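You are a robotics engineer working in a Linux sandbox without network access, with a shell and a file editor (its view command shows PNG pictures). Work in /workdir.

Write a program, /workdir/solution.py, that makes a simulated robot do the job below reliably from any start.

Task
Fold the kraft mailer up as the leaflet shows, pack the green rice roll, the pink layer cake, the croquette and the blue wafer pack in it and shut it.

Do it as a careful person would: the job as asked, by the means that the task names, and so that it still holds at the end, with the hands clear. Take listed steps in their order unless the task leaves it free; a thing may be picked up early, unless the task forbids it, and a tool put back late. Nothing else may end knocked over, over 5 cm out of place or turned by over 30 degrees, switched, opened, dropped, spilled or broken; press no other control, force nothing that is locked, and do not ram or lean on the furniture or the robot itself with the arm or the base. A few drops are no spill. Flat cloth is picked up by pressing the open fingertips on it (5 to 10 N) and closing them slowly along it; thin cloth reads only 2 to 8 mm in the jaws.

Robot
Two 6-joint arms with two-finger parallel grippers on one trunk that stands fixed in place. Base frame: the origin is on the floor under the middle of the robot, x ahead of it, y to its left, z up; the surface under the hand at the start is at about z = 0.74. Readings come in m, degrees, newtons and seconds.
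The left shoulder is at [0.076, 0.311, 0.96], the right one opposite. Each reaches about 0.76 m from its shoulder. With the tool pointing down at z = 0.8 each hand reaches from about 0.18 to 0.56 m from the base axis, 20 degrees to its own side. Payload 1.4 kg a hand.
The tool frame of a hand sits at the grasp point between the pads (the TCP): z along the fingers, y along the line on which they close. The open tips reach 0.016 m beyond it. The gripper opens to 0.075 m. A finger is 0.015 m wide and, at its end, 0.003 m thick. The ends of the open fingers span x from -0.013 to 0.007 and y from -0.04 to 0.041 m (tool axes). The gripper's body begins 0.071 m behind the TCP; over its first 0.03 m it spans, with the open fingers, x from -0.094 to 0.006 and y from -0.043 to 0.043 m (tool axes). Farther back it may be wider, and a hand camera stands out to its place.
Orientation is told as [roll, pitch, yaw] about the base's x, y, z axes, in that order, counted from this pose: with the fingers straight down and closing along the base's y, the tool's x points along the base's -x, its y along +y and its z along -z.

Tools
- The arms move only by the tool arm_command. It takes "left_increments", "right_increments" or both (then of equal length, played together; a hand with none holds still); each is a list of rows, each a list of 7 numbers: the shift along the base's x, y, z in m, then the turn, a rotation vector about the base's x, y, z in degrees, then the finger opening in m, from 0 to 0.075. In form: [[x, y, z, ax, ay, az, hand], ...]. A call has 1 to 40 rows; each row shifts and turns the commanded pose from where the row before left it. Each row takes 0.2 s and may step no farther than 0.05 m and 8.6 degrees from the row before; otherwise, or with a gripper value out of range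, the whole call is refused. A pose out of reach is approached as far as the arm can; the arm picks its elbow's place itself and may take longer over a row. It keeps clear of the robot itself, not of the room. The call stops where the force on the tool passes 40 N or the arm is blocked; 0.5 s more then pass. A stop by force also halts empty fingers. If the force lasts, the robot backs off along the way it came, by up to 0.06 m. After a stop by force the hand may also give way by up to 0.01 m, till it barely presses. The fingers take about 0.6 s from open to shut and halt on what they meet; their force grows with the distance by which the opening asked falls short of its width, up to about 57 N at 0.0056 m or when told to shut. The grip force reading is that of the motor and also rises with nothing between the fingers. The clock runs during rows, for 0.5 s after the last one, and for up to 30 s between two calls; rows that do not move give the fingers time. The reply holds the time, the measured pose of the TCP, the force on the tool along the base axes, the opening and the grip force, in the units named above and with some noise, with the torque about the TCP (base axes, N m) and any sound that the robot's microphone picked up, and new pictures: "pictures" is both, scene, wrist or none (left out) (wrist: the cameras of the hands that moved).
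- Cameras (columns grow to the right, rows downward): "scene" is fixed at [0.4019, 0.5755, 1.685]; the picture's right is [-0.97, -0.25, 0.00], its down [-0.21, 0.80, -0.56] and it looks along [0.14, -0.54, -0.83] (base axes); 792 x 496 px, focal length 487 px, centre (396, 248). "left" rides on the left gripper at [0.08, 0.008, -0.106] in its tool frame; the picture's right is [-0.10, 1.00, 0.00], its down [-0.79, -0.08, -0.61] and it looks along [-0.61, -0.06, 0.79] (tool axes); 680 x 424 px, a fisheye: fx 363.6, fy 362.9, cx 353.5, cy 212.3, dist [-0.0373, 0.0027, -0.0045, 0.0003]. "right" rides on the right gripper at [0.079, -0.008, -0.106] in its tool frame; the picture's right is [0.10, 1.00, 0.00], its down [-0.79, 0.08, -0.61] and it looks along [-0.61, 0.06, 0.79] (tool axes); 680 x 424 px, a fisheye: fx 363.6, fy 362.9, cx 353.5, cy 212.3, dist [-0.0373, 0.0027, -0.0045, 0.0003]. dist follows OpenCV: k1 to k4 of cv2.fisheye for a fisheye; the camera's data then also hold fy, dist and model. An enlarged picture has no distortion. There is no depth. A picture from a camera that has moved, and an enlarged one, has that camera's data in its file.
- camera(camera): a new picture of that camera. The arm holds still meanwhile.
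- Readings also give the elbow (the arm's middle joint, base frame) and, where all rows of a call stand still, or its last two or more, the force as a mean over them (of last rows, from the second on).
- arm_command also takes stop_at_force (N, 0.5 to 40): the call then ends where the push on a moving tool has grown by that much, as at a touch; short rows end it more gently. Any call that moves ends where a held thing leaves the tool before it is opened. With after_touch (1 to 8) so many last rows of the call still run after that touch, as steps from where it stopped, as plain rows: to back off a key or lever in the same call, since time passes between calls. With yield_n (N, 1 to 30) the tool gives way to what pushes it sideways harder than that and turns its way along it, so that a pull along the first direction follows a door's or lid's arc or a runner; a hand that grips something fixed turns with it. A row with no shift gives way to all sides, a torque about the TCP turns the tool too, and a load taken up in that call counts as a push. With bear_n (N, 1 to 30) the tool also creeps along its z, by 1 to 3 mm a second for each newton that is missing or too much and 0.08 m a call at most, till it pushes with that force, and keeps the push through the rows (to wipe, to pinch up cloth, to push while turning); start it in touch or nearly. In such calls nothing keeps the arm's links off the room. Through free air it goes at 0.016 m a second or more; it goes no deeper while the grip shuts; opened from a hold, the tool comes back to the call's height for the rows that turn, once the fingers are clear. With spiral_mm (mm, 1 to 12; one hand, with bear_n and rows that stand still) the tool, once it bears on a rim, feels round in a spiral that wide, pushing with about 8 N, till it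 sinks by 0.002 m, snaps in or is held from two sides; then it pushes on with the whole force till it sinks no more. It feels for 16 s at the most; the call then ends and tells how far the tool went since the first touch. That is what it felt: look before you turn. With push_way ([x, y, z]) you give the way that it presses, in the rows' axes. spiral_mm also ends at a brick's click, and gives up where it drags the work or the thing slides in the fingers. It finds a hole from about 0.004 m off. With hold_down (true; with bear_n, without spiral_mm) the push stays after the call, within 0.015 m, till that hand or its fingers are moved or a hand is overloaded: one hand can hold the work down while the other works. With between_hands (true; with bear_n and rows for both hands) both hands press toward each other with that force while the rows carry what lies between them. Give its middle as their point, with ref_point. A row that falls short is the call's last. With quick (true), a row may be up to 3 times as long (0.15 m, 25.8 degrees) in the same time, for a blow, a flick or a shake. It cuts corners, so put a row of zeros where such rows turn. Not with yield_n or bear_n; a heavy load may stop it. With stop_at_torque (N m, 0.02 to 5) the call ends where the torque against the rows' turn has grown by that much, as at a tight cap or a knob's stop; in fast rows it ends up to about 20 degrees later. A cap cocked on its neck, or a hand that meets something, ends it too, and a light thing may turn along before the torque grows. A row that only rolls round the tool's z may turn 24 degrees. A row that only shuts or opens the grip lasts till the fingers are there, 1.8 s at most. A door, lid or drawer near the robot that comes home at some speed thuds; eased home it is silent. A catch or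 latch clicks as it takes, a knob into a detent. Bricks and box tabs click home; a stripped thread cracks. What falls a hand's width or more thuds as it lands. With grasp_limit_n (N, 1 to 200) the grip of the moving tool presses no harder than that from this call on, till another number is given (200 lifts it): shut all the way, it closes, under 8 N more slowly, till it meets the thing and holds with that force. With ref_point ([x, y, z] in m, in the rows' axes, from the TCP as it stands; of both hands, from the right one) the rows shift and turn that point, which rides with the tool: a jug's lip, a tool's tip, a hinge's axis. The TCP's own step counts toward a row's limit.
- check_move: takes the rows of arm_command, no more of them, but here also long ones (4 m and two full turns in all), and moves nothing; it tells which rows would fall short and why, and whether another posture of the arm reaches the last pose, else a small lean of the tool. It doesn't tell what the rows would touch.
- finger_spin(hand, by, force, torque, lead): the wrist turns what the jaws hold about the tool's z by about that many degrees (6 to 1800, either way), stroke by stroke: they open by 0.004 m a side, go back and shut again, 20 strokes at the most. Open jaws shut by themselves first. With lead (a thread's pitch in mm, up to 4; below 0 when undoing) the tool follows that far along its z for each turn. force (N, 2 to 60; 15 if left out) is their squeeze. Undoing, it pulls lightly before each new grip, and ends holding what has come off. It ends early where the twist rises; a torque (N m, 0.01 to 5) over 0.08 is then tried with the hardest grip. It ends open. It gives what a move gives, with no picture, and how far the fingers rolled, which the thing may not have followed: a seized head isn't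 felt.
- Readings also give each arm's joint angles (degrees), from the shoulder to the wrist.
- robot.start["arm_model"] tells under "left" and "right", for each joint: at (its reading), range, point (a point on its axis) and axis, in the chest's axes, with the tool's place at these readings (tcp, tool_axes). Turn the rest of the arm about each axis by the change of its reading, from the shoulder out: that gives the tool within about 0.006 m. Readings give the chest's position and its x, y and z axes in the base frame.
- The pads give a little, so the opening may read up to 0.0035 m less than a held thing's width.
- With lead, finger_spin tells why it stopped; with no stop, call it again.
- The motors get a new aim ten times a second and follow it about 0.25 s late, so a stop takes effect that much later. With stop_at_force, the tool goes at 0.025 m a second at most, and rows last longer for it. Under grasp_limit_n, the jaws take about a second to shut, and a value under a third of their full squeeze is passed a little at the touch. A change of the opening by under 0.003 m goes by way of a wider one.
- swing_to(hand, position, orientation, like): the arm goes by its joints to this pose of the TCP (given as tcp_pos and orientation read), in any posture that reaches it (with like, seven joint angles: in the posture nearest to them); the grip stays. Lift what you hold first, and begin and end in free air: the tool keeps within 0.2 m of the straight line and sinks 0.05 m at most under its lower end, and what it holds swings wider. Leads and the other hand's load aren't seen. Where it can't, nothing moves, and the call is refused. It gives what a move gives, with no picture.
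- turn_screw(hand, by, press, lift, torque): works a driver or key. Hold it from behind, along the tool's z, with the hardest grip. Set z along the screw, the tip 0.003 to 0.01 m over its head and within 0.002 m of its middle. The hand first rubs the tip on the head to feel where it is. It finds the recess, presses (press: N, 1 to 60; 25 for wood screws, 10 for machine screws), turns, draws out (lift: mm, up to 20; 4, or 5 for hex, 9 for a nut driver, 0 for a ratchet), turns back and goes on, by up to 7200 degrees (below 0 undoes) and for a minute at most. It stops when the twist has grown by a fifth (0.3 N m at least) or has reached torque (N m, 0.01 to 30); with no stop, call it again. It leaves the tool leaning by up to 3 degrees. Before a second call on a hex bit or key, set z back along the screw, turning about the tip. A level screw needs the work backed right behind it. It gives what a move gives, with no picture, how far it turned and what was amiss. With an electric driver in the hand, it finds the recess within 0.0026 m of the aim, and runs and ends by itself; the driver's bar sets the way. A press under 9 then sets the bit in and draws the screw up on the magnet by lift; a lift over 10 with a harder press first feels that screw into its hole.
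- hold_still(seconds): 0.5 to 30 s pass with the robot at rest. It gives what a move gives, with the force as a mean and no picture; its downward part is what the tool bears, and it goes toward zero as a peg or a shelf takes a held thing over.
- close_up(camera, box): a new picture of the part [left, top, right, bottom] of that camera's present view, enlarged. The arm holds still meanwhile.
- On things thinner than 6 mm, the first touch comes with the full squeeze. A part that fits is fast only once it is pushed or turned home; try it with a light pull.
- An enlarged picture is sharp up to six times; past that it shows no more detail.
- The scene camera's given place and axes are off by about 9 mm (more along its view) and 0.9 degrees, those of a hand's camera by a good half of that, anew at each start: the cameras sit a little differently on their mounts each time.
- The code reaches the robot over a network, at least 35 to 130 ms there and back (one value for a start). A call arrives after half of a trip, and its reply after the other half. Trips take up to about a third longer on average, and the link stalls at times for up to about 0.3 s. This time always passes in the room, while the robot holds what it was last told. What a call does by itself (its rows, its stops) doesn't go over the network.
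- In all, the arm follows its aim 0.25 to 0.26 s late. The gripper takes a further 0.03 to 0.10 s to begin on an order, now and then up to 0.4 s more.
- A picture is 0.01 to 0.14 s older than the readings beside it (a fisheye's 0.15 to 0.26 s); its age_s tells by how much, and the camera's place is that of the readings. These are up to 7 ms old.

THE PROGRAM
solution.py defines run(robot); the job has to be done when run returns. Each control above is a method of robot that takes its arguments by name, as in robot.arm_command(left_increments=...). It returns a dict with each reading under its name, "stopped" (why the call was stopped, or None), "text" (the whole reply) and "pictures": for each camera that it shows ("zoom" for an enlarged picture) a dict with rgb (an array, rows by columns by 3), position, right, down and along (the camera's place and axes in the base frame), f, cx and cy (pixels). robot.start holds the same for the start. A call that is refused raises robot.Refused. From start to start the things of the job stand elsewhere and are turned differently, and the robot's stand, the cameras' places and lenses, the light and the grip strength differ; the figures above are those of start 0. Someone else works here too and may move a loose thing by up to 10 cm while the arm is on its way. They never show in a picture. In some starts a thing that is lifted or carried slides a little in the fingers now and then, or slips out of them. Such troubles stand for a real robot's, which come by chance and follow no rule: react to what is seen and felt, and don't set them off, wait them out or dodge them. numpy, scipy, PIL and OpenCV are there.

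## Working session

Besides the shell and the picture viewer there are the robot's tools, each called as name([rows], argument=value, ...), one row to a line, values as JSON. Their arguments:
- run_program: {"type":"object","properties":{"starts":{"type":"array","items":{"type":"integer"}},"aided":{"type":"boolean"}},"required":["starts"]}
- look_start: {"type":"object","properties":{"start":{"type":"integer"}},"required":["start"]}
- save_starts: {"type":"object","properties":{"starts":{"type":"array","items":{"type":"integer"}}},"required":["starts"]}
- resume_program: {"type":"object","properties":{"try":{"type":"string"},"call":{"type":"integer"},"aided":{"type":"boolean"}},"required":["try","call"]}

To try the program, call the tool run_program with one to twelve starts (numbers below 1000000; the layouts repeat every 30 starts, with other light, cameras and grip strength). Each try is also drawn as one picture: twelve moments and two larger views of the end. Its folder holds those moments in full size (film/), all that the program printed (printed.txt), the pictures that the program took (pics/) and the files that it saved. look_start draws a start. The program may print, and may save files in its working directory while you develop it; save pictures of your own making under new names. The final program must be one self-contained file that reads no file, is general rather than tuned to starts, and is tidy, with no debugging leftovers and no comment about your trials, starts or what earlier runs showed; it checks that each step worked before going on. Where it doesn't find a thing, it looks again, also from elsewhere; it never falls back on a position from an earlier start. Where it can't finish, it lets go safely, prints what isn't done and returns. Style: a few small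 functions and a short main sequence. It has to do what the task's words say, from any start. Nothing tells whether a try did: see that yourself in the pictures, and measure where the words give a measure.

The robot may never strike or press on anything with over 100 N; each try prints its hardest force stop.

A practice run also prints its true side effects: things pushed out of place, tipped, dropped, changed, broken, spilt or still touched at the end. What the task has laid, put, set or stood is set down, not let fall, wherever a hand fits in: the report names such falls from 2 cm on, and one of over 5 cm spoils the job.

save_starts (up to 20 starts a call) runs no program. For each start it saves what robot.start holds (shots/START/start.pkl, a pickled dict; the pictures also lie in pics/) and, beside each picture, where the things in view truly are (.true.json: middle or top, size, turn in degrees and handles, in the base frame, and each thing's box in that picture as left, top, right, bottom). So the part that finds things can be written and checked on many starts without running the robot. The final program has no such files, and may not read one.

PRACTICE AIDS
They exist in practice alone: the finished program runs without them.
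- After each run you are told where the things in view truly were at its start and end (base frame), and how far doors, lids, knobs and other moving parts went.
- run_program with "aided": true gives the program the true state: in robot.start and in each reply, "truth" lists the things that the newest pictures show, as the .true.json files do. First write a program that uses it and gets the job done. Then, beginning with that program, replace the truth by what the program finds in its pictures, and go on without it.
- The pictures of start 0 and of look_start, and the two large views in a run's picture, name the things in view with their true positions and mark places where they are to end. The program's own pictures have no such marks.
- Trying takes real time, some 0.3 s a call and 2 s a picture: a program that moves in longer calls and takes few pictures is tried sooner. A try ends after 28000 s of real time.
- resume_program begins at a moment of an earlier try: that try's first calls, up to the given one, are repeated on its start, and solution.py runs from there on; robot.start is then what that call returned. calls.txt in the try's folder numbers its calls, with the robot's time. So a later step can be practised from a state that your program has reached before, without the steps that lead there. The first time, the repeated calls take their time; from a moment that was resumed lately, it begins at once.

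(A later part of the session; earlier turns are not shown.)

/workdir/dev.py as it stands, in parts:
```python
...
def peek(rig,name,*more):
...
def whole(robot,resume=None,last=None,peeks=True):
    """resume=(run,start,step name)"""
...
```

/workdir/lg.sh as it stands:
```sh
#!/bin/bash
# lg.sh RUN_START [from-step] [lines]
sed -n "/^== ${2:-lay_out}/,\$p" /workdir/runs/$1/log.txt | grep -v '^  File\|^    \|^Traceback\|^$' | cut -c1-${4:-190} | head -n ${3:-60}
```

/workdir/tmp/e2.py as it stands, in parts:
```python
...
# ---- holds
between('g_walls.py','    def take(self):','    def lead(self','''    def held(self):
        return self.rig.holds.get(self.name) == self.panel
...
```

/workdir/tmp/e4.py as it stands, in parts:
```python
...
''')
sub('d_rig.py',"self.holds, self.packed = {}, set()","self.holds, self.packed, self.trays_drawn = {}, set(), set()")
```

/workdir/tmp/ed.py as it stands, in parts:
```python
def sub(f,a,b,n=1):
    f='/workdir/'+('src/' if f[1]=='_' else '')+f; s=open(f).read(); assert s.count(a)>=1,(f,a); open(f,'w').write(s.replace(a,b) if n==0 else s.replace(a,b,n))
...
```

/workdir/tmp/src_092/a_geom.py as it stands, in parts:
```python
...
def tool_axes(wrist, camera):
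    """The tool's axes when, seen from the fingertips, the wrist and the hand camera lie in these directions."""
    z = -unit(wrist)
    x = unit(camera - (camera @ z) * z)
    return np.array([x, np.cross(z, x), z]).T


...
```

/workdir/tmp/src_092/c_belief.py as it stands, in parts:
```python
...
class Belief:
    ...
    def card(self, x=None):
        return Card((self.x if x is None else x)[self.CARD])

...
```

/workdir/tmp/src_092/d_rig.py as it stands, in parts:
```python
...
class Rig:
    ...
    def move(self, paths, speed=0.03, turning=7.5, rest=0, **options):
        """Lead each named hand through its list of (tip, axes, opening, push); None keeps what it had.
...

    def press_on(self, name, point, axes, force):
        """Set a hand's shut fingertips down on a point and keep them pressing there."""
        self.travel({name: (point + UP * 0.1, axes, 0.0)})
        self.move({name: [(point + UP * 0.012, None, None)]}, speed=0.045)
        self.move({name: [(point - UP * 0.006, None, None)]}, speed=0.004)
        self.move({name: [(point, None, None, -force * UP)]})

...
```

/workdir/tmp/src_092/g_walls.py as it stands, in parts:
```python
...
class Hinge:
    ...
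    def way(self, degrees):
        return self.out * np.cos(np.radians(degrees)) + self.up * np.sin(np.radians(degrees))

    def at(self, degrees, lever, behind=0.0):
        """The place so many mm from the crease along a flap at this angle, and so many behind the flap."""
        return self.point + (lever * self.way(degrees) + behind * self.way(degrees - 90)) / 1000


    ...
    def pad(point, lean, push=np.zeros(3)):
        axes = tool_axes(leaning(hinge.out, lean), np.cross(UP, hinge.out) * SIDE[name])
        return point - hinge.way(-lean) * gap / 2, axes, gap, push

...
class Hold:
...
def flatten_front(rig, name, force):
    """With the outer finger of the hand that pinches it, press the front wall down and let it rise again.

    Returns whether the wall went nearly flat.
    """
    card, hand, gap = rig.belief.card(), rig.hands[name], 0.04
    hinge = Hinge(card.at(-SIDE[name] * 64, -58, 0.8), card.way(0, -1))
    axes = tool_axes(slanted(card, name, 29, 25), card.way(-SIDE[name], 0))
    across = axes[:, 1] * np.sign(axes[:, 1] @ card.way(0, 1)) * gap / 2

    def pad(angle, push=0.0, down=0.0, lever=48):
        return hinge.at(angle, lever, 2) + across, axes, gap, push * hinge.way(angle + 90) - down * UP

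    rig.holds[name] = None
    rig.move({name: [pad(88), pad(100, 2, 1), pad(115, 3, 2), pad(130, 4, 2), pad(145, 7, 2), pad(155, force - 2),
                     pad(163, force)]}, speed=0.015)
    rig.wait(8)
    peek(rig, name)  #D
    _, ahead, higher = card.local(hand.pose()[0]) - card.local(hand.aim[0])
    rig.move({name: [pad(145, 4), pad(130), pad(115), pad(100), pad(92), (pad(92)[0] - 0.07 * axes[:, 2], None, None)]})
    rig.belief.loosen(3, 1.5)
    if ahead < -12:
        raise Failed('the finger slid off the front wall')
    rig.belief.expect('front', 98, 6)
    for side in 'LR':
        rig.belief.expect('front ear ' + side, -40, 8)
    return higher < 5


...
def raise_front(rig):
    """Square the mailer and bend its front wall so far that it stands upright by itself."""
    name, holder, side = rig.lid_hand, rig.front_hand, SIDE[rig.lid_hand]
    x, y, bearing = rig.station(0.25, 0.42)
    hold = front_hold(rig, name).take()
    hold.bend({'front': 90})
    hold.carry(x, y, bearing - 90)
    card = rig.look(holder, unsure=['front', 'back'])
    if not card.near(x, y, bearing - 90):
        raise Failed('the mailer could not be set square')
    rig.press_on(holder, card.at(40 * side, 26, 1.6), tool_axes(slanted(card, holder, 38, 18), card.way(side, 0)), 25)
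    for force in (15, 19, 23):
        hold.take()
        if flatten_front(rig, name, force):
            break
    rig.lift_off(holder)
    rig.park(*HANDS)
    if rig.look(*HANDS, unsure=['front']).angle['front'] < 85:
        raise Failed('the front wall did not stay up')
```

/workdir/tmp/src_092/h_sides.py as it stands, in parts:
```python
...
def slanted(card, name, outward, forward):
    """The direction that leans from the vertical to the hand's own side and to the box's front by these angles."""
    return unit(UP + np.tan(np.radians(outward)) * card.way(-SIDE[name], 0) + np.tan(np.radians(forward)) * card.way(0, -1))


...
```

```bash
cd /workdir; ./lg.sh 080_start0 raise_front 30 220; for s in 11 23 25 29 3 8; do ./lg.sh 080_start$s raise_front 14 200 | sed '/== first_ears/,$d' | grep -v "^take"; done; ./lg.sh 092_start52 raise_front 22 200; ./lg.sh 092_start55 raise_front 12 200; ./lg.sh 092_start34 raise_front 12 200
```

```text
== raise_front 71
77 r217 0.99 E(424,4,-90) T-E(8,2,-1) front 90/90 back 75/75
84 peek E(424,4,-90) T-E(27,9,-10) front 72/90 | tip [-84. -13.   8.] aim [-66.   5.  25.] F [-3. -9. 18.]
RETRY raise_front the finger slid off the front wall
94 l194 r192 s170 0.75>0.86 JUMP {'x': 15, 'yaw': -6, 'front': -30} E(443,14,-100) T-E(7,-1,-0)
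100 r241 1.00 E(426,-1,-90) T-E(7,-0,-0) front 90/90
  ! 105 stopped in row 11 (left hand): the force on the tool passed its limit at 40 N (the reading 
RETRY raise_front a hand was stopped on its way
114 l183 r174 s174 0.75>0.88 JUMP {'x': 15, 'y': -8, 'yaw': -6, 'front': -30} E(447,5,-100) T-E(7,-1,-1)
120 r227 0.99 E(427,0,-90) T-E(6,-1,-0)
127 peek E(427,0,-90) T-E(11,1,-1) front 164/89 feL -75/0 feR -80/1 | tip [-74.  -1.  20.] aim [-66.   5.  25.] F [-4. -9. 20.]
129 l99 0.98 E(428,-1,-91) T-E(10,2,-0) front 98/93 feL -42/-34 feR -45/-35
== first_ears 134
135 r178 0.98 E(429,1,-90) T-E(10,-0,-1) front 90/89 feL -42/-35 feR -45/-35
139 peek E(429,1,-90) T-E(10,2,0) feL -42/-35 feR -45/-35 beR 161/-1 | tip [57. 54. 12.] aim [50. 56. 17.] F [ 1. -2.  1.]
141 r148 0.99 E(430,3,-90) T-E(9,0,0) feL -42/-35 feR -45/-36 beR 94/89
145 peek E(430,3,-90) T-E(6,-2,-2) feL -42/-35 feR 172/-36 | tip [ 55. -49.  21.] aim [ 50. -48.  27.] F [2. 5. 0.]
147 r136 1.00 E(431,4,-91) T-E(7,-2,-0) feL -42/-35 feR 97/89
151 l151 r229 0.99 E(432,7,-90) T-E(6,-5,-1) feR 97/87
== second_ears 151
156 l221 0.91>0.95 JUMP {'y': 8} E(454,28,-91) T-E(5,-3,-1) feR 97/87
160 peek E(454,28,-91) T-E(7,-5,-2) back 53/75 beL 172/-1 feR 97/87 | tip [-54.  63.  21.] aim [-50.  55.  17.] F [-2. -3.  2.]
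162 l170 0.99 E(454,28,-92) T-E(7,-4,-1) beL 101/90 feR 97/87
166 peek E(454,28,-92) T-E(6,-3,0) back 59/60 feL 172/-37 beL 101/90 feR 97/87 | tip [-53. -55.  25.] aim [-50. -49.  27.] F [0. 5. 0.]
168 l138 1.00 E(454,29,-91) T-E(6,-4,-1) feL 96/88 beL 101/89 feR 97/87
== first_side 168
175 r182 0.99 E(451,28,-89) T-E(11,-4,-2) front 79/92 back 90/89 feL 96/88 beL 89/90
184 peek E(451,28,-89) T-E(12,-2,-3) feL 96/88 feR 90/87 beR 90/91 oR 90/90 tR 69/90 iR 111/90 | tip [ 87. -18.   7.] aim [ 89. -15.  10.] F [ 0. -2. 14.] 0.0066 0
188 peek E(451,28,-89) T-E(12,-2,-3) feL 96/88 tR 70/90 iR 110/90 | tip [ 87. -19.   6.] aim [ 89. -15.  10.] F [ 1. -1. 17.] 0.0066 0
192 peek E(451,28,-89) T-E(12,-3,-3) feL 96/88 tR 71/90 iR 109/90 | tip [ 88. -19.   6.] aim [ 89. -15.  10.] F [-1. -2. 23.] 0.0061 0
== raise_front 79
85 r209 0.96 E(420,48,-86) T-E(5,3,1) front 89/88
92 peek E(420,48,-86) T-E(6,4,1) front 165/88 feL -78/1 feR -81/0 | tip [-70.  -1.  21.] aim [-66.   5.  25.] F [-2. -8. 20.]
94 l141 0.99 E(421,48,-86) T-E(6,4,1) front 98/97 feL -44/-44 feR -46/-44
== raise_front 87
93 l216 0.99 E(424,-43,-94) T-E(-7,-5,-1) front 88/88
100 peek E(424,-43,-94) T-E(-3,-8,-0) front 164/88 feL -80/0 feR -78/1 | tip [72.  1. 19.] aim [66.  5. 25.] F [ 2. -7. 17.]
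102 r135 0.99 E(428,-41,-93) T-E(-7,-10,-1) front 97/97 feL -45/-45 feR -44/-42
== raise_front 79
  ! 80  right hand out of reach, approached as far as the arm can: row 9 (row 9: the arm would meet the robot's body; short by 0.004 m and
85 l183 0.99 E(401,-156,256) T-E(-3,-11,-3) front 88/90
92 peek E(401,-156,256) T-E(-2,-11,-2) front 164/90 feL -78/1 feR -76/1 | tip [75.  1. 21.] aim [66.  5. 25.] F [ 0. -6. 13.]
94 r98 0.99 E(402,-156,256) T-E(-3,-12,-2) front 97/97 feL -44/-44 feR -43/-42
== raise_front 87
93 l205 1.00 E(425,-0,-90) T-E(3,-6,-0) front 88/91
100 peek E(425,-0,-90) T-E(17,-9,7) front 116/91 back 78/80 | tip [ 74. -14.  15.] aim [66.  5. 25.] F [ 2. -9. 22.]
  ! 101 stopped in row 4 (right hand): the held thing left the tool; the commanded pose is now the 
103 r41 0.82>0.94 JUMP {'x': 15, 'yaw': 6} E(447,-1,-81) T-E(0,-10,0) front 68/90 feL 0/-20 feR 0/-28
== raise_front 74
80 r213 1.00 E(422,33,-87) T-E(8,-1,-1) front 89/88
87 peek E(422,33,-87) T-E(14,1,-4) front 163/88 back 79/80 feL -77/0 feR -77/0 | tip [-72.  -6.  21.] aim [-66.   5.  25.] F [-2. -9. 19.]
89 l105 0.95>0.96 JUMP {'front': 8} E(426,30,-90) T-E(10,4,-1) front 118/87 feL -43/-28 feR -43/-15
RETRY raise_front the left hand missed the panel that it was to pinch
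100 l164 r200 s211 0.92>0.92 JUMP {'front ear R': -23} E(430,39,-90) T-E(5,-4,-1)
106 r191 0.99 E(419,35,-87) T-E(5,-4,-1) front 90/87
113 peek E(419,35,-87) T-E(6,-4,-1) front 165/87 feL -76/-39 feR -81/-39 | tip [-70.  -0.  23.] aim [-66.   5.  25.] F [-2. -8. 20.]
115 l121 0.99 E(417,32,-86) T-E(8,-1,-2) front 99/98 feL -43/-41 feR -46/-47
== raise_front 87
93 l209 0.99 E(410,-130,257) T-E(2,-7,-1) front 88/90
100 peek E(410,-130,257) T-E(2,-7,-1) front 164/90 feL -80/0 feR -76/1 | tip [73.  1. 21.] aim [66.  5. 25.] F [ 2. -7. 18.]
102 r130 0.98 E(413,-129,257) T-E(-1,-8,-1) front 98/97 feL -45/-47 feR -43/-40
  ! 106  left hand out of reach, approached as far as the arm can: row 7 (row 7: the arm would meet the other arm; short by 0.018 m and 0.0
== raise_front 122
125 l106 0.98 E(448,26,-73) T-E(6,8,1) front 46/47
take left front [-1.8  0.7  0.1]
131 r208 0.98 E(421,26,-88) T-E(7,6,2) front 89/89
138 peek E(421,26,-88) T-E(22,13,-5) front 71/89 back 79/81 | tip [-79. -15.   9.] aim [-64.   5.  25.] F [-4. -9. 18.]
RETRY raise_front the finger slid off the front wall
149 l197 r192 s177 0.66>0.81 JUMP {'x': 8, 'yaw': -9, 'front': -15, 'back': -8} E(440,35,-95) T-E(6,4,1)
152 l90 0.98 E(441,35,-95) T-E(5,4,1) front 53/53
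take left front [-1.   1.5  0.2]
158 r240 1.00 E(423,27,-87) T-E(5,4,1) front 89/88
  ! 163 stopped in row 10 (left hand): the force on the tool passed its limit at 40 N (the reading 
RETRY raise_front a hand was stopped on its way
173 l193 r161 s174 0.74>0.86 JUMP {'x': 15, 'yaw': -6, 'front': -23} E(438,33,-96) T-E(5,4,1)
176 l94 0.98 E(439,32,-96) T-E(4,5,1) front 56/56 back 76/76
take left front [-0.7  5.8  0.7]
182 r218 0.97 E(427,30,-87) T-E(5,3,1) front 88/88
189 peek E(427,30,-87) T-E(24,12,-6) front 70/88 | tip [-80. -14.   9.] aim [-64.   5.  25.] F [-4. -9. 18.]
RETRY raise_front the finger slid off the front wall
200 l74 r95 s81 0.85 E(428,33,-92) T-E(16,5,-3)
FAILED the finger slid off the front wall
== raise_front 132
135 r76 0.96 E(454,-163,-120) T-E(-3,-15,-2) front 45/46
take right front [-0.5  0.1 -0.9]
141 l189 0.99 E(397,-149,-105) T-E(-2,-13,-2) front 89/90
  ! 146 stopped in row 10 (right hand): the force on the tool passed its limit at 40 N (the readin 
RETRY raise_front a hand was stopped on its way
156 l161 r196 s104 0.75>0.83 JUMP {'x': 8, 'y': -8, 'yaw': 12, 'front': -15, 'back': -15} E(414,-158,-96) T-E(-2,-11,-2)
159 r131 0.98 E(415,-158,-95) T-E(-3,-11,-3) front 54/54 back 78/78
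take right front [ 0.7 -0.9 -0.5]
165 l176 0.99 E(399,-152,-105) T-E(-2,-10,-2) front 89/90
  ! 170 stopped in row 1 (left hand): the arm was blocked (hand on something outside); the command 
RETRY raise_front a hand was stopped on its way
== raise_front 120
123 r131 0.99 E(445,-84,-114) T-E(-1,-2,0) front 48/50
take right front [-1.5 -0.   1.8]
129 l216 1.00 E(416,-84,-98) T-E(-1,-1,0) front 89/89
136 peek E(416,-84,-98) T-E(12,-9,7) front 71/89 | tip [ 82. -17.   7.] aim [64.  5. 25.] F [  4. -11.  22.]
RETRY raise_front the finger slid off the front wall
147 l64 r42 s90 0.61 E(409,-83,-99) T-E(21,-10,9)
150 r71 0.87 E(408,-82,-99) T-E(22,-11,9) front 53/90 back 76/74
take right front [1.5 3.4 1.9]
156 l205 1.00 E(414,-100,-98) T-E(-1,2,1) front 90/89
  ! 160 stopped in row 5 (left hand): the arm was blocked; the commanded pose is now the measured  
RETRY raise_front a hand was stopped on its way
```

```bash
cd /workdir; cat src/c_belief.py
```

```text
# ---------------------------------------------------------------- seeing

def white_balance(picture):
    """Gains for red, green and blue that give the light blue table a set colour in this camera's pictures."""
    rgb = cv2.blur(picture['rgb'].astype(np.float32), (5, 5))
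    x, y, _ = on_plane(picture, np.indices(rgb.shape[:2])[::-1].transpose(1, 2, 0) + 0.5, TABLE).transpose(2, 0, 1)
    colours = rgb[(np.abs(x - 0.5) < 0.2) & (np.abs(y) < 0.6)]
    colours = colours[colours.mean(1) > 0.6 * np.percentile(colours.mean(1), 75)]
    ranked = colours[np.argsort(colours[:, 2] / colours[:, 0])]
    return np.array([133, 151, 166]) / np.median(ranked[int(0.75 * len(ranked)):int(0.92 * len(ranked))], 0)


def warmth(rgb):
    """How much redder than blue each pixel is, and how bright."""
    image = cv2.GaussianBlur(rgb.astype(np.float32), (0, 0), 0.8)
    return (image[..., 0] - image[..., 2]) / (image[..., 0] + image[..., 2] + 40), image.mean(2)


def finger_apex(picture, guess, zoom=4, half=48):
    """The pixel at the very end of the dark finger near the guessed pixel, or None."""
    x0, y0 = int(guess[0] - half), int(guess[1] - half)
    grey = picture['rgb'][y0:y0 + 2 * half + 20, x0:x0 + 2 * half].astype(np.float32).max(2)
    grey = cv2.resize(cv2.GaussianBlur(grey, (0, 0), 0.6), None, fx=zoom, fy=zoom, interpolation=cv2.INTER_CUBIC)
    level = 0.6 * np.percentile(grey, 3) + 0.4 * np.percentile(grey, 70)
    for _ in range(2):
        dark = cv2.morphologyEx((grey < level).astype(np.uint8), cv2.MORPH_OPEN, np.ones((2 * zoom, 2 * zoom)))
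        n, labels, stats, _ = cv2.connectedComponentsWithStats(dark)
        blobs = [k for k in range(1, n) if 6 * zoom < stats[k, 1] < len(grey) - 12 * zoom
                 and stats[k, 1] + stats[k, 3] == len(grey)]
        if not blobs:
            return None
        ys, xs = np.nonzero(labels == max(blobs, key=lambda k: stats[k, 4]))
        top = ys.min()
        x = xs[ys < top + 3 * zoom].mean()
        beyond = grey[top - 6 * zoom:top - 3 * zoom, max(0, int(x) - 4 * zoom):int(x) + 4 * zoom]
        level = 0.5 * (grey[top + 6 * zoom, int(x)] + np.median(beyond))
    return np.array([x0 + (x + 0.5) / zoom, y0 + top / zoom])


class Belief:
    """One Kalman filter for the errors of both arms and all cameras, and for the mailer's place and creases.

    Each joint has a fixed error, one that drifts as it turns, and play that trails its last motion.
    A posture is an array of two rows: the joints' readings, and the side (-1 to 1) their play is on.
    """
    FIXED = {'left': slice(0, 6), 'right': slice(24, 30)}
    DRIFT = {'left': slice(6, 12), 'right': slice(30, 36)}
    PLAY = {'left': slice(12, 18), 'right': slice(36, 42)}
    MOUNT = {'left': slice(18, 24), 'right': slice(42, 48), 'scene': slice(48, 54)}
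    CARD = slice(54, 57 + len(CREASES))
    DRIFT_SD = np.radians([0.5, 0.4, 0.4, 0.5, 0.5, 0.5])
    STRIDE = np.r_[0.03, 0.03, np.radians([12] + [30] * len(CREASES))]

    def __init__(self, chains):
        self.chains = chains
        self.x = np.zeros(self.CARD.stop)
        sd = np.full(len(self.x), 1e-3)
        for hand in HANDS:
            sd[self.FIXED[hand]] = np.radians([1.0, 1.5, 1.5, 2.0, 2.0, 2.0])
            sd[self.DRIFT[hand]] = self.DRIFT_SD
            self.x[self.PLAY[hand]], sd[self.PLAY[hand]] = np.radians(0.2), np.radians(0.15)
            sd[self.MOUNT[hand]] = [0.005] * 3 + [0.009] * 3
        sd[self.MOUNT['scene']] = [0.01] * 3 + [0.014] * 3
        self.P = np.diag(sd ** 2)
        self.seen_from = {}
        self.table_edge = 0.1

    def card(self, x=None):
        return Card((self.x if x is None else x)[self.CARD])

    def index(self, crease):
        return self.CARD.start + 3 + CREASES.index(crease)

    def loosen(self, mm, degrees):
        """The mailer may have been shifted and turned by about so much, and its creases may have eased a little."""
        k = np.arange(self.CARD.start, self.CARD.stop)
        self.P[k, k] += np.r_[mm / 1000, mm / 1000, np.radians([degrees] + [0.7] * len(CREASES))] ** 2

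    def expect(self, crease, degrees, give):
        k = self.index(crease)
        self.x[k], self.P[k], self.P[:, k] = np.radians(degrees), 0.0, 0.0
        self.P[k, k] = np.radians(give) ** 2

    def doubt(self, crease, degrees):
        self.P[self.index(crease), self.index(crease)] += np.radians(degrees) ** 2

    def kept(self, hand, q):
        """How much of each joint's changing error still holds at q."""
        moved = np.abs(q - self.seen_from.get(hand, q))
        return np.exp(-0.5 * (moved / 0.9) ** 2 - moved / 6.0)

    def advance(self, hand, q):
        keep, k = 0.995 * self.kept(hand, q), self.DRIFT[hand]
        self.x[k] *= keep
        self.P[k] *= keep[:, None]
        self.P[:, k] *= keep
        self.P[k, k] += np.diag(self.DRIFT_SD ** 2 * (1 - keep ** 2))
        self.seen_from[hand] = q

    def joint_error(self, hand, posture, x=None):
        x = self.x if x is None else x
        return x[self.FIXED[hand]] + self.kept(hand, posture[0]) * x[self.DRIFT[hand]] - posture[1] * x[self.PLAY[hand]]

    def correction(self, hand, posture, x=None):
        """The rigid motion that takes the hand from where it is read to where it truly is."""
        p0, R0, _, _ = self.chains[hand].forward(posture[0])
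        p1, R1, _, _ = self.chains[hand].forward(posture[0] + self.joint_error(hand, posture, x))
        R = R1 @ R0.T
        return R, p1 - R @ p0

    def camera(self, picture, x=None):
        """The picture with its camera's true pose, and how that pose changes with the state."""
        x = self.x if x is None else x
        name, posture = picture['camera'], picture.get('posture')
        axes = np.array([picture['right'], picture['down'], picture['along']]).T
        mount = x[self.MOUNT[name]]
        position, axes = picture['position'] + axes @ mount[:3], axes @ turn(mount[3:])
        J = np.zeros((6, len(x)))
        if name in HANDS:
            R, t = self.correction(name, posture, x)
            position, axes = R @ position + t, R @ axes
            J[:, self.FIXED[name]] = J[:, self.DRIFT[name]] = self.chains[name].jacobian(posture[0], position)
            J[:, self.PLAY[name]] = -J[:, self.FIXED[name]] * posture[1]
        J[:, self.MOUNT[name]] = np.kron(np.eye(2), axes)
        return dict(picture, position=position, right=axes[:, 0], down=axes[:, 1], along=axes[:, 2]), J

    def calibrate_mount(self, picture, tcp, tool, opening):
        """Find the hand camera's place on the gripper from both fingertips in its picture."""
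        k = self.MOUNT[picture['camera']]
        tips = tcp + np.array([[0.0055, s * (opening / 2 + 0.0016), 0.0155] for s in (-1, 1)]) @ tool.T
        axes = np.array([picture['right'], picture['down'], picture['along']]).T

        def pixels(mount):
            right, down, along = (axes @ turn(mount[3:])).T
            return project(dict(picture, position=picture['position'] + axes @ mount[:3],
                                right=right, down=down, along=along), tips).ravel()

        found = [finger_apex(picture, guess) for guess in pixels(self.x[k]).reshape(2, 2)]
        if found[0] is None or found[1] is None:
            return False
        x, J = self.x, np.zeros((4, len(self.x)))
        for _ in range(3):
            J[:, k] = np.array([pixels(x[k] + d) - pixels(x[k]) for d in 1e-5 * np.eye(6)]).T / 1e-5
            surprise = np.ravel(found) - pixels(x[k]) + J @ (x - self.x)
            S = J @ self.P @ J.T + 0.4 ** 2 * np.eye(4)
            gain = self.P @ J.T @ np.linalg.inv(S)
            x = self.x + gain @ surprise
        if surprise @ np.linalg.solve(S, surprise) > 25:
            return False
        self.x, self.P = x, self.P - gain @ J @ self.P
        return True

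    def outline(self, picture, x):
        """The mailer's outline in a picture: pixels, outward normals, and their rates of change with the state."""
        cam, Jcam = self.camera(picture, x)
        card = self.card(x)
        points, out, faces = card.rim()
        sight = unit(points - cam['position'])
        away = unit(np.cross(sight, np.cross(out, faces)))
        away *= np.sign(np.sum(away * out, 1))[:, None]
        points = points + HALF_CARD * faces * np.sign(np.sum(away * faces, 1))[:, None]
        pixels = project(cam, points)
        height, width = picture['rgb'].shape[:2]
        keep = (np.abs(pixels - [width / 2, height / 2]) < [width / 2 - 3, height / 2 - 3]).all(1)
        keep &= sight @ cam['along'] > 0.3
        for gap in (0.001, 0.003):
            keep &= card.hit(cam['position'], unit(points + gap * away - cam['position']))[0] < 0
        points, pixels, away, panels = points[keep], pixels[keep], away[keep], RIM_PANEL[keep]
        rate = np.stack([project(cam, points + d) - pixels for d in 1e-5 * np.eye(3)], -1) / 1e-5
        along = unit(np.einsum('nij,nj->ni', rate, np.cross(out, faces)[keep]))
        normal = along[:, ::-1] * [1, -1]
        normal *= np.sign(np.einsum('ni,nij,nj->n', normal, rate, away))[:, None]
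        G = np.einsum('ni,nij->nj', normal, rate)
        J = -np.hstack([G, np.cross(points - cam['position'], G)]) @ Jcam
        J[:, self.CARD] = np.einsum('nkj,nj->nk', card.motion(points, panels), G)
        return pixels, normal, J, panels

    def update(self, pictures, unsure=()):
        """Fit the state to pictures, searching widely for the mailer's place and for the creases that are unsure."""
        views = [(picture, *warmth(picture['rgb'])) for picture in pictures]
        for picture in pictures:
            if picture['camera'] in HANDS:
                self.advance(picture['camera'], picture['posture'][0])
        x, P = self.x.copy(), self.P.copy()
        for view in views:
            self.fit_edges(*view)
        jump = self.better_overlap(views, [0, 1, 2] + [3 + CREASES.index(crease) for crease in unsure])
        if jump.any():
            x[self.CARD] = self.x[self.CARD] + jump
            P[self.CARD, self.CARD] += np.diag(((jump != 0) * self.STRIDE / 4) ** 2)
            self.x, self.P = x, P
            self.loosen(4, 2)
            for view in views:
                self.fit_edges(*view)

    def votes(self, picture, warm, light):
        """The picture's camera, and at every fourth pixel how much speaks for card there rather than for table."""
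        cam, warm, light = self.camera(picture)[0], warm[2::4, 2::4], light[2::4, 2::4]
        x, y, _ = on_plane(cam, np.indices(warm.shape)[::-1].transpose(1, 2, 0) * 4 + 2.5, TABLE).transpose(2, 0, 1)
        kraft = (warm > 0.09) & (light > 45) & (np.abs(x - self.table_edge - 0.23) < 0.22) & (np.abs(y) < 0.5)
        return cam, (kraft * 1.0 - ((warm < -0.05) & (light > 70))) / max(kraft.sum(), 600)

    def better_overlap(self, views, free):
        """The change in these entries of the mailer's state that makes it cover the kraft in the pictures best."""
        ballots = [self.votes(*view) for view in views]

        def score(jump):
            rim, total = Card(self.x[self.CARD] + jump).rim()[0], 0.0
            for cam, votes in ballots:
                pixels = np.clip(np.round(project(cam, rim) / 4 - 0.6), -500, 500).astype(np.int32)
                mask = np.zeros(votes.shape, np.uint8)
                for k in range(len(NAMES)):
                    cv2.fillPoly(mask, [pixels[RIM_PANEL == k]], 1)
                total += votes[mask > 0].sum() / len(ballots)
            return total - 0.02 * jump[:3].any() - 0.008 * np.count_nonzero(jump[3:]) - 0.003 * np.abs(jump / self.STRIDE).sum()

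        steps = [size * row for row in np.diag(self.STRIDE)[free] for size in (-3, -2, -1, -0.5, -0.25, 0.25, 0.5, 1, 2, 3)]
        jump = np.zeros_like(self.STRIDE)
        best = score(jump)
        first = best  #D
        for _ in range(12):
            scores = [score(jump + step) for step in steps]
            if max(scores) <= best:
                break
            jump, best = jump + steps[np.argmax(scores)], max(scores)
        self.overlap = first, best, jump  #D
        return jump

    def fit_edges(self, picture, warm, light):
        """Fit the state to the edges between card and table near the expected outline."""
        x, spread = self.x, self.P
        information = np.linalg.inv(self.P)
        for tolerance in (6.0, 4.0, 2.5, 1.5, 1.0, 0.8):
            pixels, normal, J, panels = self.outline(picture, x)
            if len(pixels) < 10:
                return
            reach = np.minimum(2.5 * np.sqrt(np.einsum('ni,ij,nj->n', J, spread, J)) + 2 * tolerance, 70)
            steps = np.arange(-int(reach.max()) - 5, int(reach.max()) + 5.5, 0.5)
            line = pixels[:, None] + steps[None, :, None] * normal[:, None]
            w, lit = sample(warm, line), sample(light, line) > 45
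            edge = (w[:, 6:-10] - w[:, 10:-6]) * (lit[:, :-16] & lit[:, 16:] & (w[:, :-16] > 0.09) & (w[:, 16:] < 0.02))
            steps = steps[8:-8]
            edge *= np.abs(steps) <= reach[:, None]
            peak = (edge[:, 1:-1] >= edge[:, :-2]) & (edge[:, 1:-1] > edge[:, 2:]) & (edge[:, 1:-1] > 0.04)
            nearest = np.where(peak, np.abs(steps[1:-1]), np.inf).argmin(1) + 1
            ok = peak.any(1)
            if ok.sum() < 10:
                return
            offset, Jk = steps[nearest][ok], J[ok]
            step = np.zeros_like(x)
            for scale in np.geomspace(max(np.median(np.abs(offset)), tolerance), tolerance, 6):
                weight = 1 / (1 + ((offset - Jk @ step) / scale) ** 2) ** 2 / (1.5 * scale) ** 2
                spread = np.linalg.inv(information + (Jk.T * weight) @ Jk)
                step = spread @ (Jk.T @ (weight * offset) - information @ (x - self.x))
            x = x + step
        self.x, self.P = x, (spread + spread.T) / 2
        self.__dict__.setdefault("trace",{})[picture['camera']] = (pixels, pixels[ok] + offset[:, None] * normal[ok], np.abs(offset - Jk @ step) < 2)  #D
```

```bash
cd /workdir; cat dev.py; cat solution.py; cat tmp/ed.py; grep -n "== raise_front" runs/092_start*/log.txt | tr '\n' ' '
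```

```text
"""loads the parts of the program into one namespace"""
import glob as _g
for _f in sorted(_g.glob('/workdir/src/*.py')):
    exec(compile(open(_f).read(),_f,'exec'),globals())
np.set_printoptions(precision=1,suppress=True,linewidth=220)
def tag(r,name,key=None):
    p=dict(r['pictures'][key or name],camera=name)
    if name in HANDS: p['q']=np.radians(r[name+'_joint angles'])[Chain.JOINTS]
    return p
def toolR(o): return Rotation.from_euler('xyz',o,degrees=True).as_matrix()@DOWN
def overlay(bel,pic,trace=True):
    im=pic['rgb'].copy(); cam,_=bel.camera(pic); card=bel.card()
    P,_,_=card.rim(); d=P-cam['position']; L=np.linalg.norm(d,axis=1)
    vis=card.hit(cam['position'],d/L[:,None])[1]>L-0.003
    for a in project(cam,P[vis&(d@cam['along']>0.02)]): cv2.circle(im,(int(a[0]),int(a[1])),1,(255,0,0),-1)
    if trace and (getattr(bel,'trace',None) or {}).get(pic['camera']):
        for a,g in zip(*bel.trace[pic['camera']][1:]): cv2.circle(im,(int(a[0]),int(a[1])),1,(0,255,0) if g else (255,255,0),-1)
    return im
import pickle,os,time
from PIL import Image
class Proxy:
    """counts calls, keeps replies and the truth, saves the state for resuming"""
    def __init__(s,robot): s.r=robot; s.start=robot.start; s.n=0; s.truth={}; s.seen={}; s.Refused=robot.Refused; s.rig=None; s.note(robot.start)
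    def note(s,r):
        if r.get('pictures') and r.get('truth'):
            s.seen={t['name'].replace('kraft mailer ',''):t for t in r['truth']}; s.truth.update(s.seen)
    def __getattr__(s,k):
        if k.startswith('__'): raise AttributeError(k)
        def f(**kw):
            r=getattr(s.r,k)(**kw); s.n+=1; s.note(r)
            os.makedirs('rec',exist_ok=True); pickle.dump(dict(r,call=k,kw=kw),open(f'rec/{s.n:04d}.pkl','wb'))
            odd=[l for l in r['text'].split('\n') if not l.startswith(('stops so far','clock','left_','right_','left joints','right joints','chest'))]
            if k not in('camera','close_up') and ([l for l in odd if not l.startswith('hardest press')] or r['stopped']): log('  !',s.n,(r['stopped'] or '')[:90],' | '.join(l for l in odd if not l.startswith(('hardest press','stopped in')))[:130])
            return r
        return f
def checkpoint(rig,name=''):
    px=rig.robot; rig.robot=None; os.makedirs('ck',exist_ok=True)
    pickle.dump((rig,px.n,px.truth),open(f'ck/{px.n}.pkl','wb')); rig.robot=px
    if name: print('== ck',px.n,name,'t=%.0f'%rig.reply['clock'])
def begin(robot,resume=None):
    px=Proxy(robot)
    if resume:
        rig,px.n,px.truth=pickle.load(open(_g.glob(f'/workdir/runs/{resume[0]:03d}_*/ck/{resume[1]}.pkl')[0],'rb')); rig.robot=px
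        return rig
    return Rig(px)
def short(n): return ''.join(w[0] for w in n.split())
TRUE={'front wall':'front','back wall':'back','lid':'lid','tuck flap':'tuck'}
for _s,_S in (('left','L'),('right','R')):
    for _a,_b in (('front ear','front ear'),('back ear','back ear'),('outer wall','outer'),('wall top','top'),('inner wall','inner'),('lid wing','wing')): TRUE[f'{_s} {_a}']=f'{_b} {_S}'
def ang(rig):
    s=rig.robot.seen; m=s.get('kraft mailer',{})
    print('    T',m.get('centre'),m.get('yaw'),m.get('tilt'),{TRUE[n]:t['now'] for n,t in s.items() if 'now' in t and abs(t['now'])>0.5})
def adopt(rig,place=False):
    """copy the true crease angles (and place) into the belief"""
    b=rig.belief
    for n,t in rig.robot.seen.items():
        if 'now' in t: b.expect(TRUE[n],t['now'],0.3)
def hold(card,yaw,*tilts):
    """tool down with the camera towards azimuth yaw of the box frame, then tilted about box axes"""
    R=spin(UP,yaw-180)@DOWN
    for ax,d in tilts: R=spin({'u':[1,0,0],'v':[0,1,0],'z':UP}[ax],d)@R
    return card.axes@R
def say(rig,h,tag=''):
    H=rig.hands[h]; c=rig.belief.card(); p,R=H.pose()
    print(rig.robot.n,tag,h[0],'tip',c.local(p),'aim',c.local(H.aim[0]),'rot',np.degrees(rotvec(R@H.aim[1].T))@c.axes,'F',H.force@c.axes,'w %.1f'%(1000*H.opening),'MISS %.3f'%H.miss if getattr(H,'miss',0)>1e-3 else '')
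def see(rig,cam,use=True):
    p=rig.picture(cam); rig.belief.trace=None
    if use=='truth': adopt(rig)
    n=rig.belief.update(p) if use else 0
    os.makedirs('ov',exist_ok=True); Image.fromarray(overlay(rig.belief,p)).save(f'ov/{rig.robot.n:04d}_{cam}.png'); checkpoint(rig)
    return p
def quickstart(robot):
    rig=begin(robot); b=rig.belief; m=rig.robot.truth['kraft mailer']
    b.x[54:57]=[*m['centre'][:2],np.radians(m['yaw'])]; b.loosen(1,0.3)
    b.update(dict(robot.start['pictures']['scene'],camera='scene'))
    rig.move({h:[(np.array([0.36,s*0.16,0.9]),spin(UP,-s*35)@DOWN,0.075)] for h,s in (('left',1),('right',-1))},rest=1)
    for h in HANDS:
        p=rig.picture(h); H=rig.hands[h]
        print(h,b.calibrate_mount(p,H.tcp,H.tool,H.opening),b.update(p))
    return rig
def zoom(rig,h,side=0,half=30):
    H=rig.hands[h]; x=353.5+side*(H.opening/2+0.0016)/0.142*363+(-6 if h=='left' else 6); y=170
    return rig.robot.close_up(camera=h,box=[int(x-half*1.6),int(y-half),int(x+half*1.6),int(y+half)])
def retruth(rig,cam):
    """look, and put the card where the truth says (mm rounding only)"""
    see(rig,cam,False); adopt(rig); ang(rig)
def line(rig,h,*names,tag=''):
    H=rig.hands[h]; c=rig.belief.card(); p,R=H.pose(); s=rig.robot.seen; inv={v:k for k,v in TRUE.items()}; m=s.get('kraft mailer',{})
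    print(rig.robot.n,tag,c.local(p),'F',(H.force@c.axes).round(),[s.get(inv[n],{}).get('now') for n in names],m.get('centre'),m.get('yaw'))
def reach(rig,h,tip,R):
    H=rig.hands[h]; q,m=H.chain.inverse(tip-TIP*R[:,2],R,H.aim_q); _,_,P,_=H.chain.forward(q)
    return 'miss %.3f q %s wrist-dist %.3f'%(m,np.degrees(q).round(),np.linalg.norm(P[3]-P[1]))
_move=Rig.move
def _ckmove(self,*a,**k):
    if isinstance(self.robot,Proxy) and hasattr(self,'reply'): checkpoint(self)
    return _move(self,*a,**k)
Rig.move=_ckmove
_picture=Rig.picture
def _ckpicture(self,*a,**k):
    if isinstance(self.robot,Proxy) and hasattr(self,'reply'): checkpoint(self)
    return _picture(self,*a,**k)
Rig.picture=_ckpicture
def est(rig): c=rig.belief.card(); print('    E',c.origin[:2]*1000,round(c.yaw,1),{k:round(v) for k,v in c.angle.items() if abs(v)>2})
def park(rig,name): rig.travel({name:(np.array([0.36,SIDE[name]*0.25,0.95]),tool_axes(UP,SIDE[name]*LEFT),0.075)})

# ---- harness for whole runs
import traceback
def log(*a):
    with open('log.txt','a') as f: print(*a,file=f)
def state(rig):
    c=rig.belief.card(); s=rig.robot.seen; m=s.get('kraft mailer'); out=[]
    out.append('E(%.0f,%.0f,%.0f)'%(*c.origin[:2]*1000,c.yaw))
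    if m: out.append('T-E(%.0f,%.0f,%.0f)'%(*(np.array(m['centre'][:2])-c.origin[:2])*1000,wrap(m['yaw']-c.yaw))+(' tilt%s'%m['tilt'] if m.get('tilt') else ''))
    T={TRUE[n]:t['now'] for n,t in s.items() if 'now' in t}; last=rig.__dict__.setdefault('last',{})
    for n in CREASES:
        t=T.get(n); e=c.angle[n]
        if t is not None and (abs(t-last.get(n,0))>2.5 or abs(t-e)>7): out.append('%s %.0f/%.0f'%(short(n) if ' ' in n else n,t,e)); last[n]=t
    return ' '.join(out)
_update=Belief.update
CUR=[None]
def _logupdate(self,pictures,unsure=()):
    self.trace={}; rig=CUR[0]
    if rig is not None:
        os.makedirs('bp',exist_ok=True); pickle.dump((self,pictures,unsure,rig.robot.truth),open(f'bp/{rig.robot.n:04d}.pkl','wb'))
    _update(self,pictures,unsure)
    if rig is not None:
        a,b,j=self.overlap; ov='%.2f'%a+('>%.2f JUMP '%b+str({k:round(v) for k,v in zip(['x','y','yaw']+CREASES,j*([1000]*2+[57.3]*17)) if v}) if j.any() else '')
        os.makedirs('ov',exist_ok=True); ns=[]
        for p in pictures:
            t=self.trace.get(p['camera']); ns.append(p['camera'][0]+str(int(t[2].sum()) if t else 0))
            Image.fromarray(overlay(self,p)).save(f'ov/{rig.robot.n:04d}_{p["camera"]}.jpg',quality=88)
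        log(rig.robot.n,*ns,ov,state(rig))
Belief.update=_logupdate
PEEK=[True]
def peek(rig,name,*more):
    if not PEEK[0]: return
    T={}
    if more and more[0] in('back','rolled'):
        for h in HANDS: rig.picture(h); T.update(rig.robot.seen)
    p=rig.picture('scene'); H=rig.hands[name]; c=rig.belief.card(); rig.robot.seen={**T,**rig.robot.seen}
    if T: more=(*more[:-1],'B',T.get('back wall',{}).get('now'),'Fr',T.get('front wall',{}).get('now'),more[-1])
    os.makedirs('ov',exist_ok=True); Image.fromarray(overlay(rig.belief,p,False)).save(f'ov/{rig.robot.n:04d}_peek.jpg',quality=88)
    log(rig.robot.n,'peek',state(rig),'| tip',c.local(H.pose()[0]).round(),'aim',c.local(H.aim[0]).round(),'F',(H.force@c.axes).round(),*more)
_steer=Hand.steer
def _logsteer(self,*a):
    r=_steer(self,*a)
    if self.miss>0.003 and CUR[0] is not None and getattr(self,'told_miss',None)!=CUR[0].robot.n:
        self.told_miss=CUR[0].robot.n; log('  MISS',CUR[0].robot.n,self.name,'%.3f'%self.miss,np.degrees(self.aim_q).round())
    return r
Hand.steer=_logsteer
def whole(robot,resume=None,last=None,peeks=True):
    """resume=(run,start,step name)"""
    PEEK[0]=peeks; names=[s.__name__ for s in STEPS]; first=0
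    if resume:
        px=Proxy(robot); rig,px.n,px.truth=pickle.load(open(_g.glob(f'/workdir/runs/{resume[0]:03d}_start{resume[1]}/ck/{resume[2]}.pkl')[0],'rb')); rig.robot=px; first=names.index(resume[2])
    else: rig=begin(robot)
    CUR[0]=rig
    for step in STEPS[first:names.index(last)+1 if last else None]:
        px=rig.robot; rig.robot=None; os.makedirs('ck',exist_ok=True); pickle.dump((rig,px.n,px.truth),open(f'ck/{step.__name__}.pkl','wb')); rig.robot=px
        log('==',step.__name__,px.n)
        try:
            e=attempt(rig,step)
            if e: log('FAILED',e); print('FAILED',step.__name__,e); return
        except Exception: log(traceback.format_exc()); print('ERROR',step.__name__,traceback.format_exc()[-300:]); return
    log('== end',rig.robot.n); print('DONE')
Rig.move=_move; Rig.picture=_picture
def pickonly(robot):
    """only find, coax and pick the snacks, and lay them on the blank"""
    global place,in_box
    rig=begin(robot); CUR[0]=rig
    look_round(rig)
    done=set()
    def place(rig,s):
        p=np.array([0.36+0.05*(s.slot[1]>0),SIDE[s.hand]*0.09,0.79]); R=tool_axes(UP,SIDE[s.hand]*LEFT)
        rig.travel({s.hand:(p,R,None)}); ok=holds(rig,s); log('HELD',s.name,ok,rig.hands[s.hand].opening)
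        if ok: done.add(s.name)
        set_down(rig,s,p-UP*0.042)
    in_box=lambda rig,sight:False
    for tries in range(4):
        for s in SNACKS:
            if s.name not in done:
                try: pack_one(rig,s,tries)
                except Failed as e: log('RETRY',e)
    log('== end',rig.robot.n,len(done)); print('DONE',len(done))
import sys; sys.path.insert(0,'/workdir')
from dev import *
def run(robot): whole(robot)
def sub(f,a,b,n=1):
    f='/workdir/'+('src/' if f[1]=='_' else '')+f; s=open(f).read(); assert s.count(a)>=1,(f,a); open(f,'w').write(s.replace(a,b) if n==0 else s.replace(a,b,n))
def between(f,a,b,new):
    """replace from the start of a up to (not including) b"""
    f='/workdir/'+('src/' if f[1]=='_' else '')+f; s=open(f).read(); i=s.index(a); j=s.index(b,i) if b else len(s); open(f,'w').write(s[:i]+new+s[j:])
runs/092_start30/log.txt:30:== raise_front 122 runs/092_start34/log.txt:31:== raise_front 120 runs/092_start35/log.txt:32:== raise_front 123 runs/092_start46/log.txt:30:== raise_front 122 runs/092_start47/log.txt:30:== raise_front 115 runs/092_start50/log.txt:32:== raise_front 123 runs/092_start51/log.txt:28:== raise_front 113 runs/092_start52/log.txt:30:== raise_front 122 runs/092_start53/log.txt:30:== raise_front 121 runs/092_start55/log.txt:37:== raise_front 132 runs/092_start57/log.txt:29:== raise_front 111 runs/092_start59/log.txt:28:== raise_front 111 
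```

```bash
cd /workdir/tmp; python - <<'E'
from ed import *
sub('g_walls.py',"""    rig.press_on(holder, card.at(40 * side, 26, 1.6), tool_axes(slanted(card, holder, 38, 18), card.way(side, 0)), 25)
""","""    rig.press_on(holder, card.at(32 * side, 26, 1.6), tool_axes(slanted(card, holder, 36, 18), card.way(side, 0)), 17,
                 pull=5 * card.way(0, -1))
""")
sub('d_rig.py',"def press_on(self, name, point, axes, force):","def press_on(self, name, point, axes, force, pull=0.0):")
sub('d_rig.py',"[(point, None, None, -force * UP)]","[(point, None, None, pull - force * UP)]")
sub('g_walls.py',"lever=48):","lever=53):")
sub('g_walls.py',"""    rig.move({name: [pad(88), pad(100, 2, 1), pad(115, 3, 2), pad(130, 4, 2), pad(145, 7, 2), pad(155, force - 2),
                     pad(163, force)]}, speed=0.015)
""","""    path = [pad(88), pad(100, 2), pad(115, 3, 1), pad(130, 4, 2), pad(145, 7, 2), pad(155, force - 2), pad(163, force)]
    for p in path: rig.move({name: [p]}, speed=0.015); peek(rig, name, (rig.hands[rig.front_hand].force @ card.axes).round())  #D
    #rig.move({name: path}, speed=0.015)
""")
E
cd ..; cat > solution.py <<'E'
import sys; sys.path.insert(0,'/workdir')
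from dev import *
def run(robot): whole(robot,(92,int(os.getcwd().split('start')[-1]),'raise_front'),'raise_front')
E
python reach.py "[(-0.3,0.3),(-0.41,0.09,0.24),(-0.18,0.4)]" 2>&1 | cut -c1-250
```

```text
room (-0.3, 0.3) y 0.00 0.00 0.00 edge 0.26
    gaps {'raise_back': 47, 'raise_front': 31, 'first_ears': 39, 'second_ears': 39, 'tuck_in': 34, 'shut_lid': 51}
room (-0.41, 0.09) y -0.15 -0.16 -0.08 edge 0.24
    gaps {'raise_back': 47, 'raise_front': 31, 'first_ears': 39, 'second_ears': 39, 'tuck_in': 34, 'shut_lid': 51}
    ('raise_back', 'r') 0.012 0.450 [-36, 57, 72, 88, 49, -52]
    ('second_ears', 'r') 0.040 0.361 [-26, 19, 127, 21, 47, -118]
    ('right_wing', 'r') 0.007 0.479 [-6, 46, 58, 88, 61, -1]
room (-0.18, 0.4) y 0.07 0.07 0.00 edge 0.26
    gaps {'raise_back': 47, 'raise_front': 31, 'first_ears': 39, 'second_ears': 39, 'tuck_in': 34, 'shut_lid': 51}
```

resume_program(try="092_start52", call=122, aided=true)

```text
start 52: the program ran to its end; ended at 241 s after 14 calls; force stops 0; side effects: order box is still touched; order box front is still touched; picture: runs/093_start52/film.png
truly, at the start (base frame, m): kraft mailer middle [0.468, 0.099, 0.741], turned -78.0 degrees; green rice roll middle [0.594, 0.393, 0.754], turned -104.0 degrees; kraft mailer inside top [0.472, 0.1, 0.742], turned -78.0 degrees; pink layer cake middle [0.67, 0.368, 0.754], turned -113.0 degrees; croquette middle [0.533, -0.3, 0.754], turned 156.0 degrees; blue wafer pack middle [0.504, -0.375, 0.753], turned 165.0 degrees; kraft mailer right front ear middle [0.405, -0.031, 0.741], turned to -0.0 degrees (shut 90.0, open 0.0); kraft mailer left front ear middle [0.359, 0.195, 0.741], turned to -0.0 degrees (shut 90.0, open 0.0); kraft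 mailer right wall top middle [0.499, -0.054, 0.741], turned to 0.0 degrees (shut 90.0, open 0.0); kraft mailer right inner wall middle [0.506, -0.086, 0.741], turned to 0.0 degrees (shut 90.0, open 0.0); kraft mailer front wall middle [0.381, 0.082, 0.741], turned to 0.0 degrees (shut 90.0, open 0.0); kraft mailer right outer wall middle [0.493, -0.021, 0.741], turned to -0.0 degrees (shut 90.0, open 0.0); kraft mailer left outer wall middle [0.444, 0.22, 0.741], turned to -0.0 degrees (shut 90.0, open 0.0); kraft mailer left wall top middle [0.437, 0.253, 0.741], turned to 0.0 degrees (shut 90.0, open 0.0); kraft mailer left inner wall middle [0.43, 0.285, 0.741], turned to 0.0 degrees (shut 90.0, open 0.0); kraft mailer right back ear middle [0.577, 0.004, 0.741], turned to 0.0 degrees (shut 90.0, open 0.0)
truly, at the end (base frame, m): kraft mailer middle [0.43, 0.033, 0.741], turned -86.0 degrees; green rice roll middle [0.594, 0.393, 0.754], turned -104.0 degrees; kraft mailer inside top [0.434, 0.034, 0.742], turned -86.0 degrees; pink layer cake middle [0.67, 0.368, 0.754], turned -113.0 degrees; croquette middle [0.533, -0.3, 0.754], turned 156.0 degrees; blue wafer pack middle [0.504, -0.375, 0.753], turned 165.0 degrees; kraft mailer left front ear middle [0.356, 0.144, 0.769], turned to 0.0 degrees (shut 90.0, open 0.0); kraft mailer back wall middle [0.493, 0.038, 0.772], turned to 79.2 degrees (shut 90.0, open 0.0); kraft mailer front wall middle [0.363, 0.029, 0.77], turned to 73.5 degrees (shut 90.0, open 0.0); kraft mailer right outer wall middle [0.438, -0.089, 0.741], turned to 0.5 degrees (shut 90.0, open 0.0); kraft mailer right back ear middle [0.501, -0.077, 0.77], turned to -0.9 degrees (shut 90.0, open 0.0); kraft mailer left outer wall middle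 [0.421, 0.156, 0.741], turned to 0.1 degrees (shut 90.0, open 0.0); kraft mailer right front ear middle [0.371, -0.086, 0.769], turned to 0.3 degrees (shut 90.0, open 0.0); kraft mailer right wall top middle [0.44, -0.123, 0.742], turned to -0.0 degrees (shut 90.0, open 0.0); kraft mailer lid middle [0.51, 0.039, 0.858], turned to 0.1 degrees (shut 90.0, open 0.0); kraft mailer left wall top middle [0.419, 0.189, 0.741], turned to -0.1 degrees (shut 90.0, open 0.0)
truly, parts that move: kraft mailer right front ear turns from 90 (shut) to 0 (open) degrees: -0 at the start, -0 to 0.3 on the way, 0.3 at the end; kraft mailer left front ear turns from 90 (shut) to 0 (open) degrees: -0 at the start, -0 to 0.1 on the way, 0 at the end; kraft mailer right wall top turns from 90 (shut) to 0 (open) degrees: 0 at the start, -0.1 to 0 on the way, -0 at the end; kraft mailer right inner wall turns from 90 (shut) to 0 (open) degrees: 0 at the start, 0 to 0 on the way, -0 at the end; kraft mailer front wall turns from 90 (shut) to 0 (open) degrees: 0 at the start, 0 to 89 on the way, 73.5 at the end; kraft mailer right outer wall turns from 90 (shut) to 0 (open) degrees: -0 at the start, -0 to 0.7 on the way, 0.5 at the end; kraft mailer left outer wall turns from 90 (shut) to 0 (open) degrees: -0 at the start, -0 to 0.1 on the way, 0.1 at the end; kraft mailer left wall top turns from 90 (shut) to 0 (open) degrees: 0 at the start, -0.1 to 0 on the way, -0.1 at the end
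ERROR raise_front ^^^^^^^^^^^^^^^^^^^^^^^^^^^^^^^^^^^^^^^^^^^^^^^^^^^^^^^^^^^^^^
  File "/workdir/dev.py", line 138, in peek
    if more and more[0] in('back','rolled'):
                ^^^^^^^^^^^^^^^^^^^^^^^^^^^
ValueError: The truth value of an array with more than one element is ambiguous. Use a.any() or a.all()
```

```bash
cd /workdir; sed -i "s/if more and more\[0\] in('back','rolled'):/if more and str(more[0]) in('back','rolled'):/" dev.py
```

```text
(no output)
```

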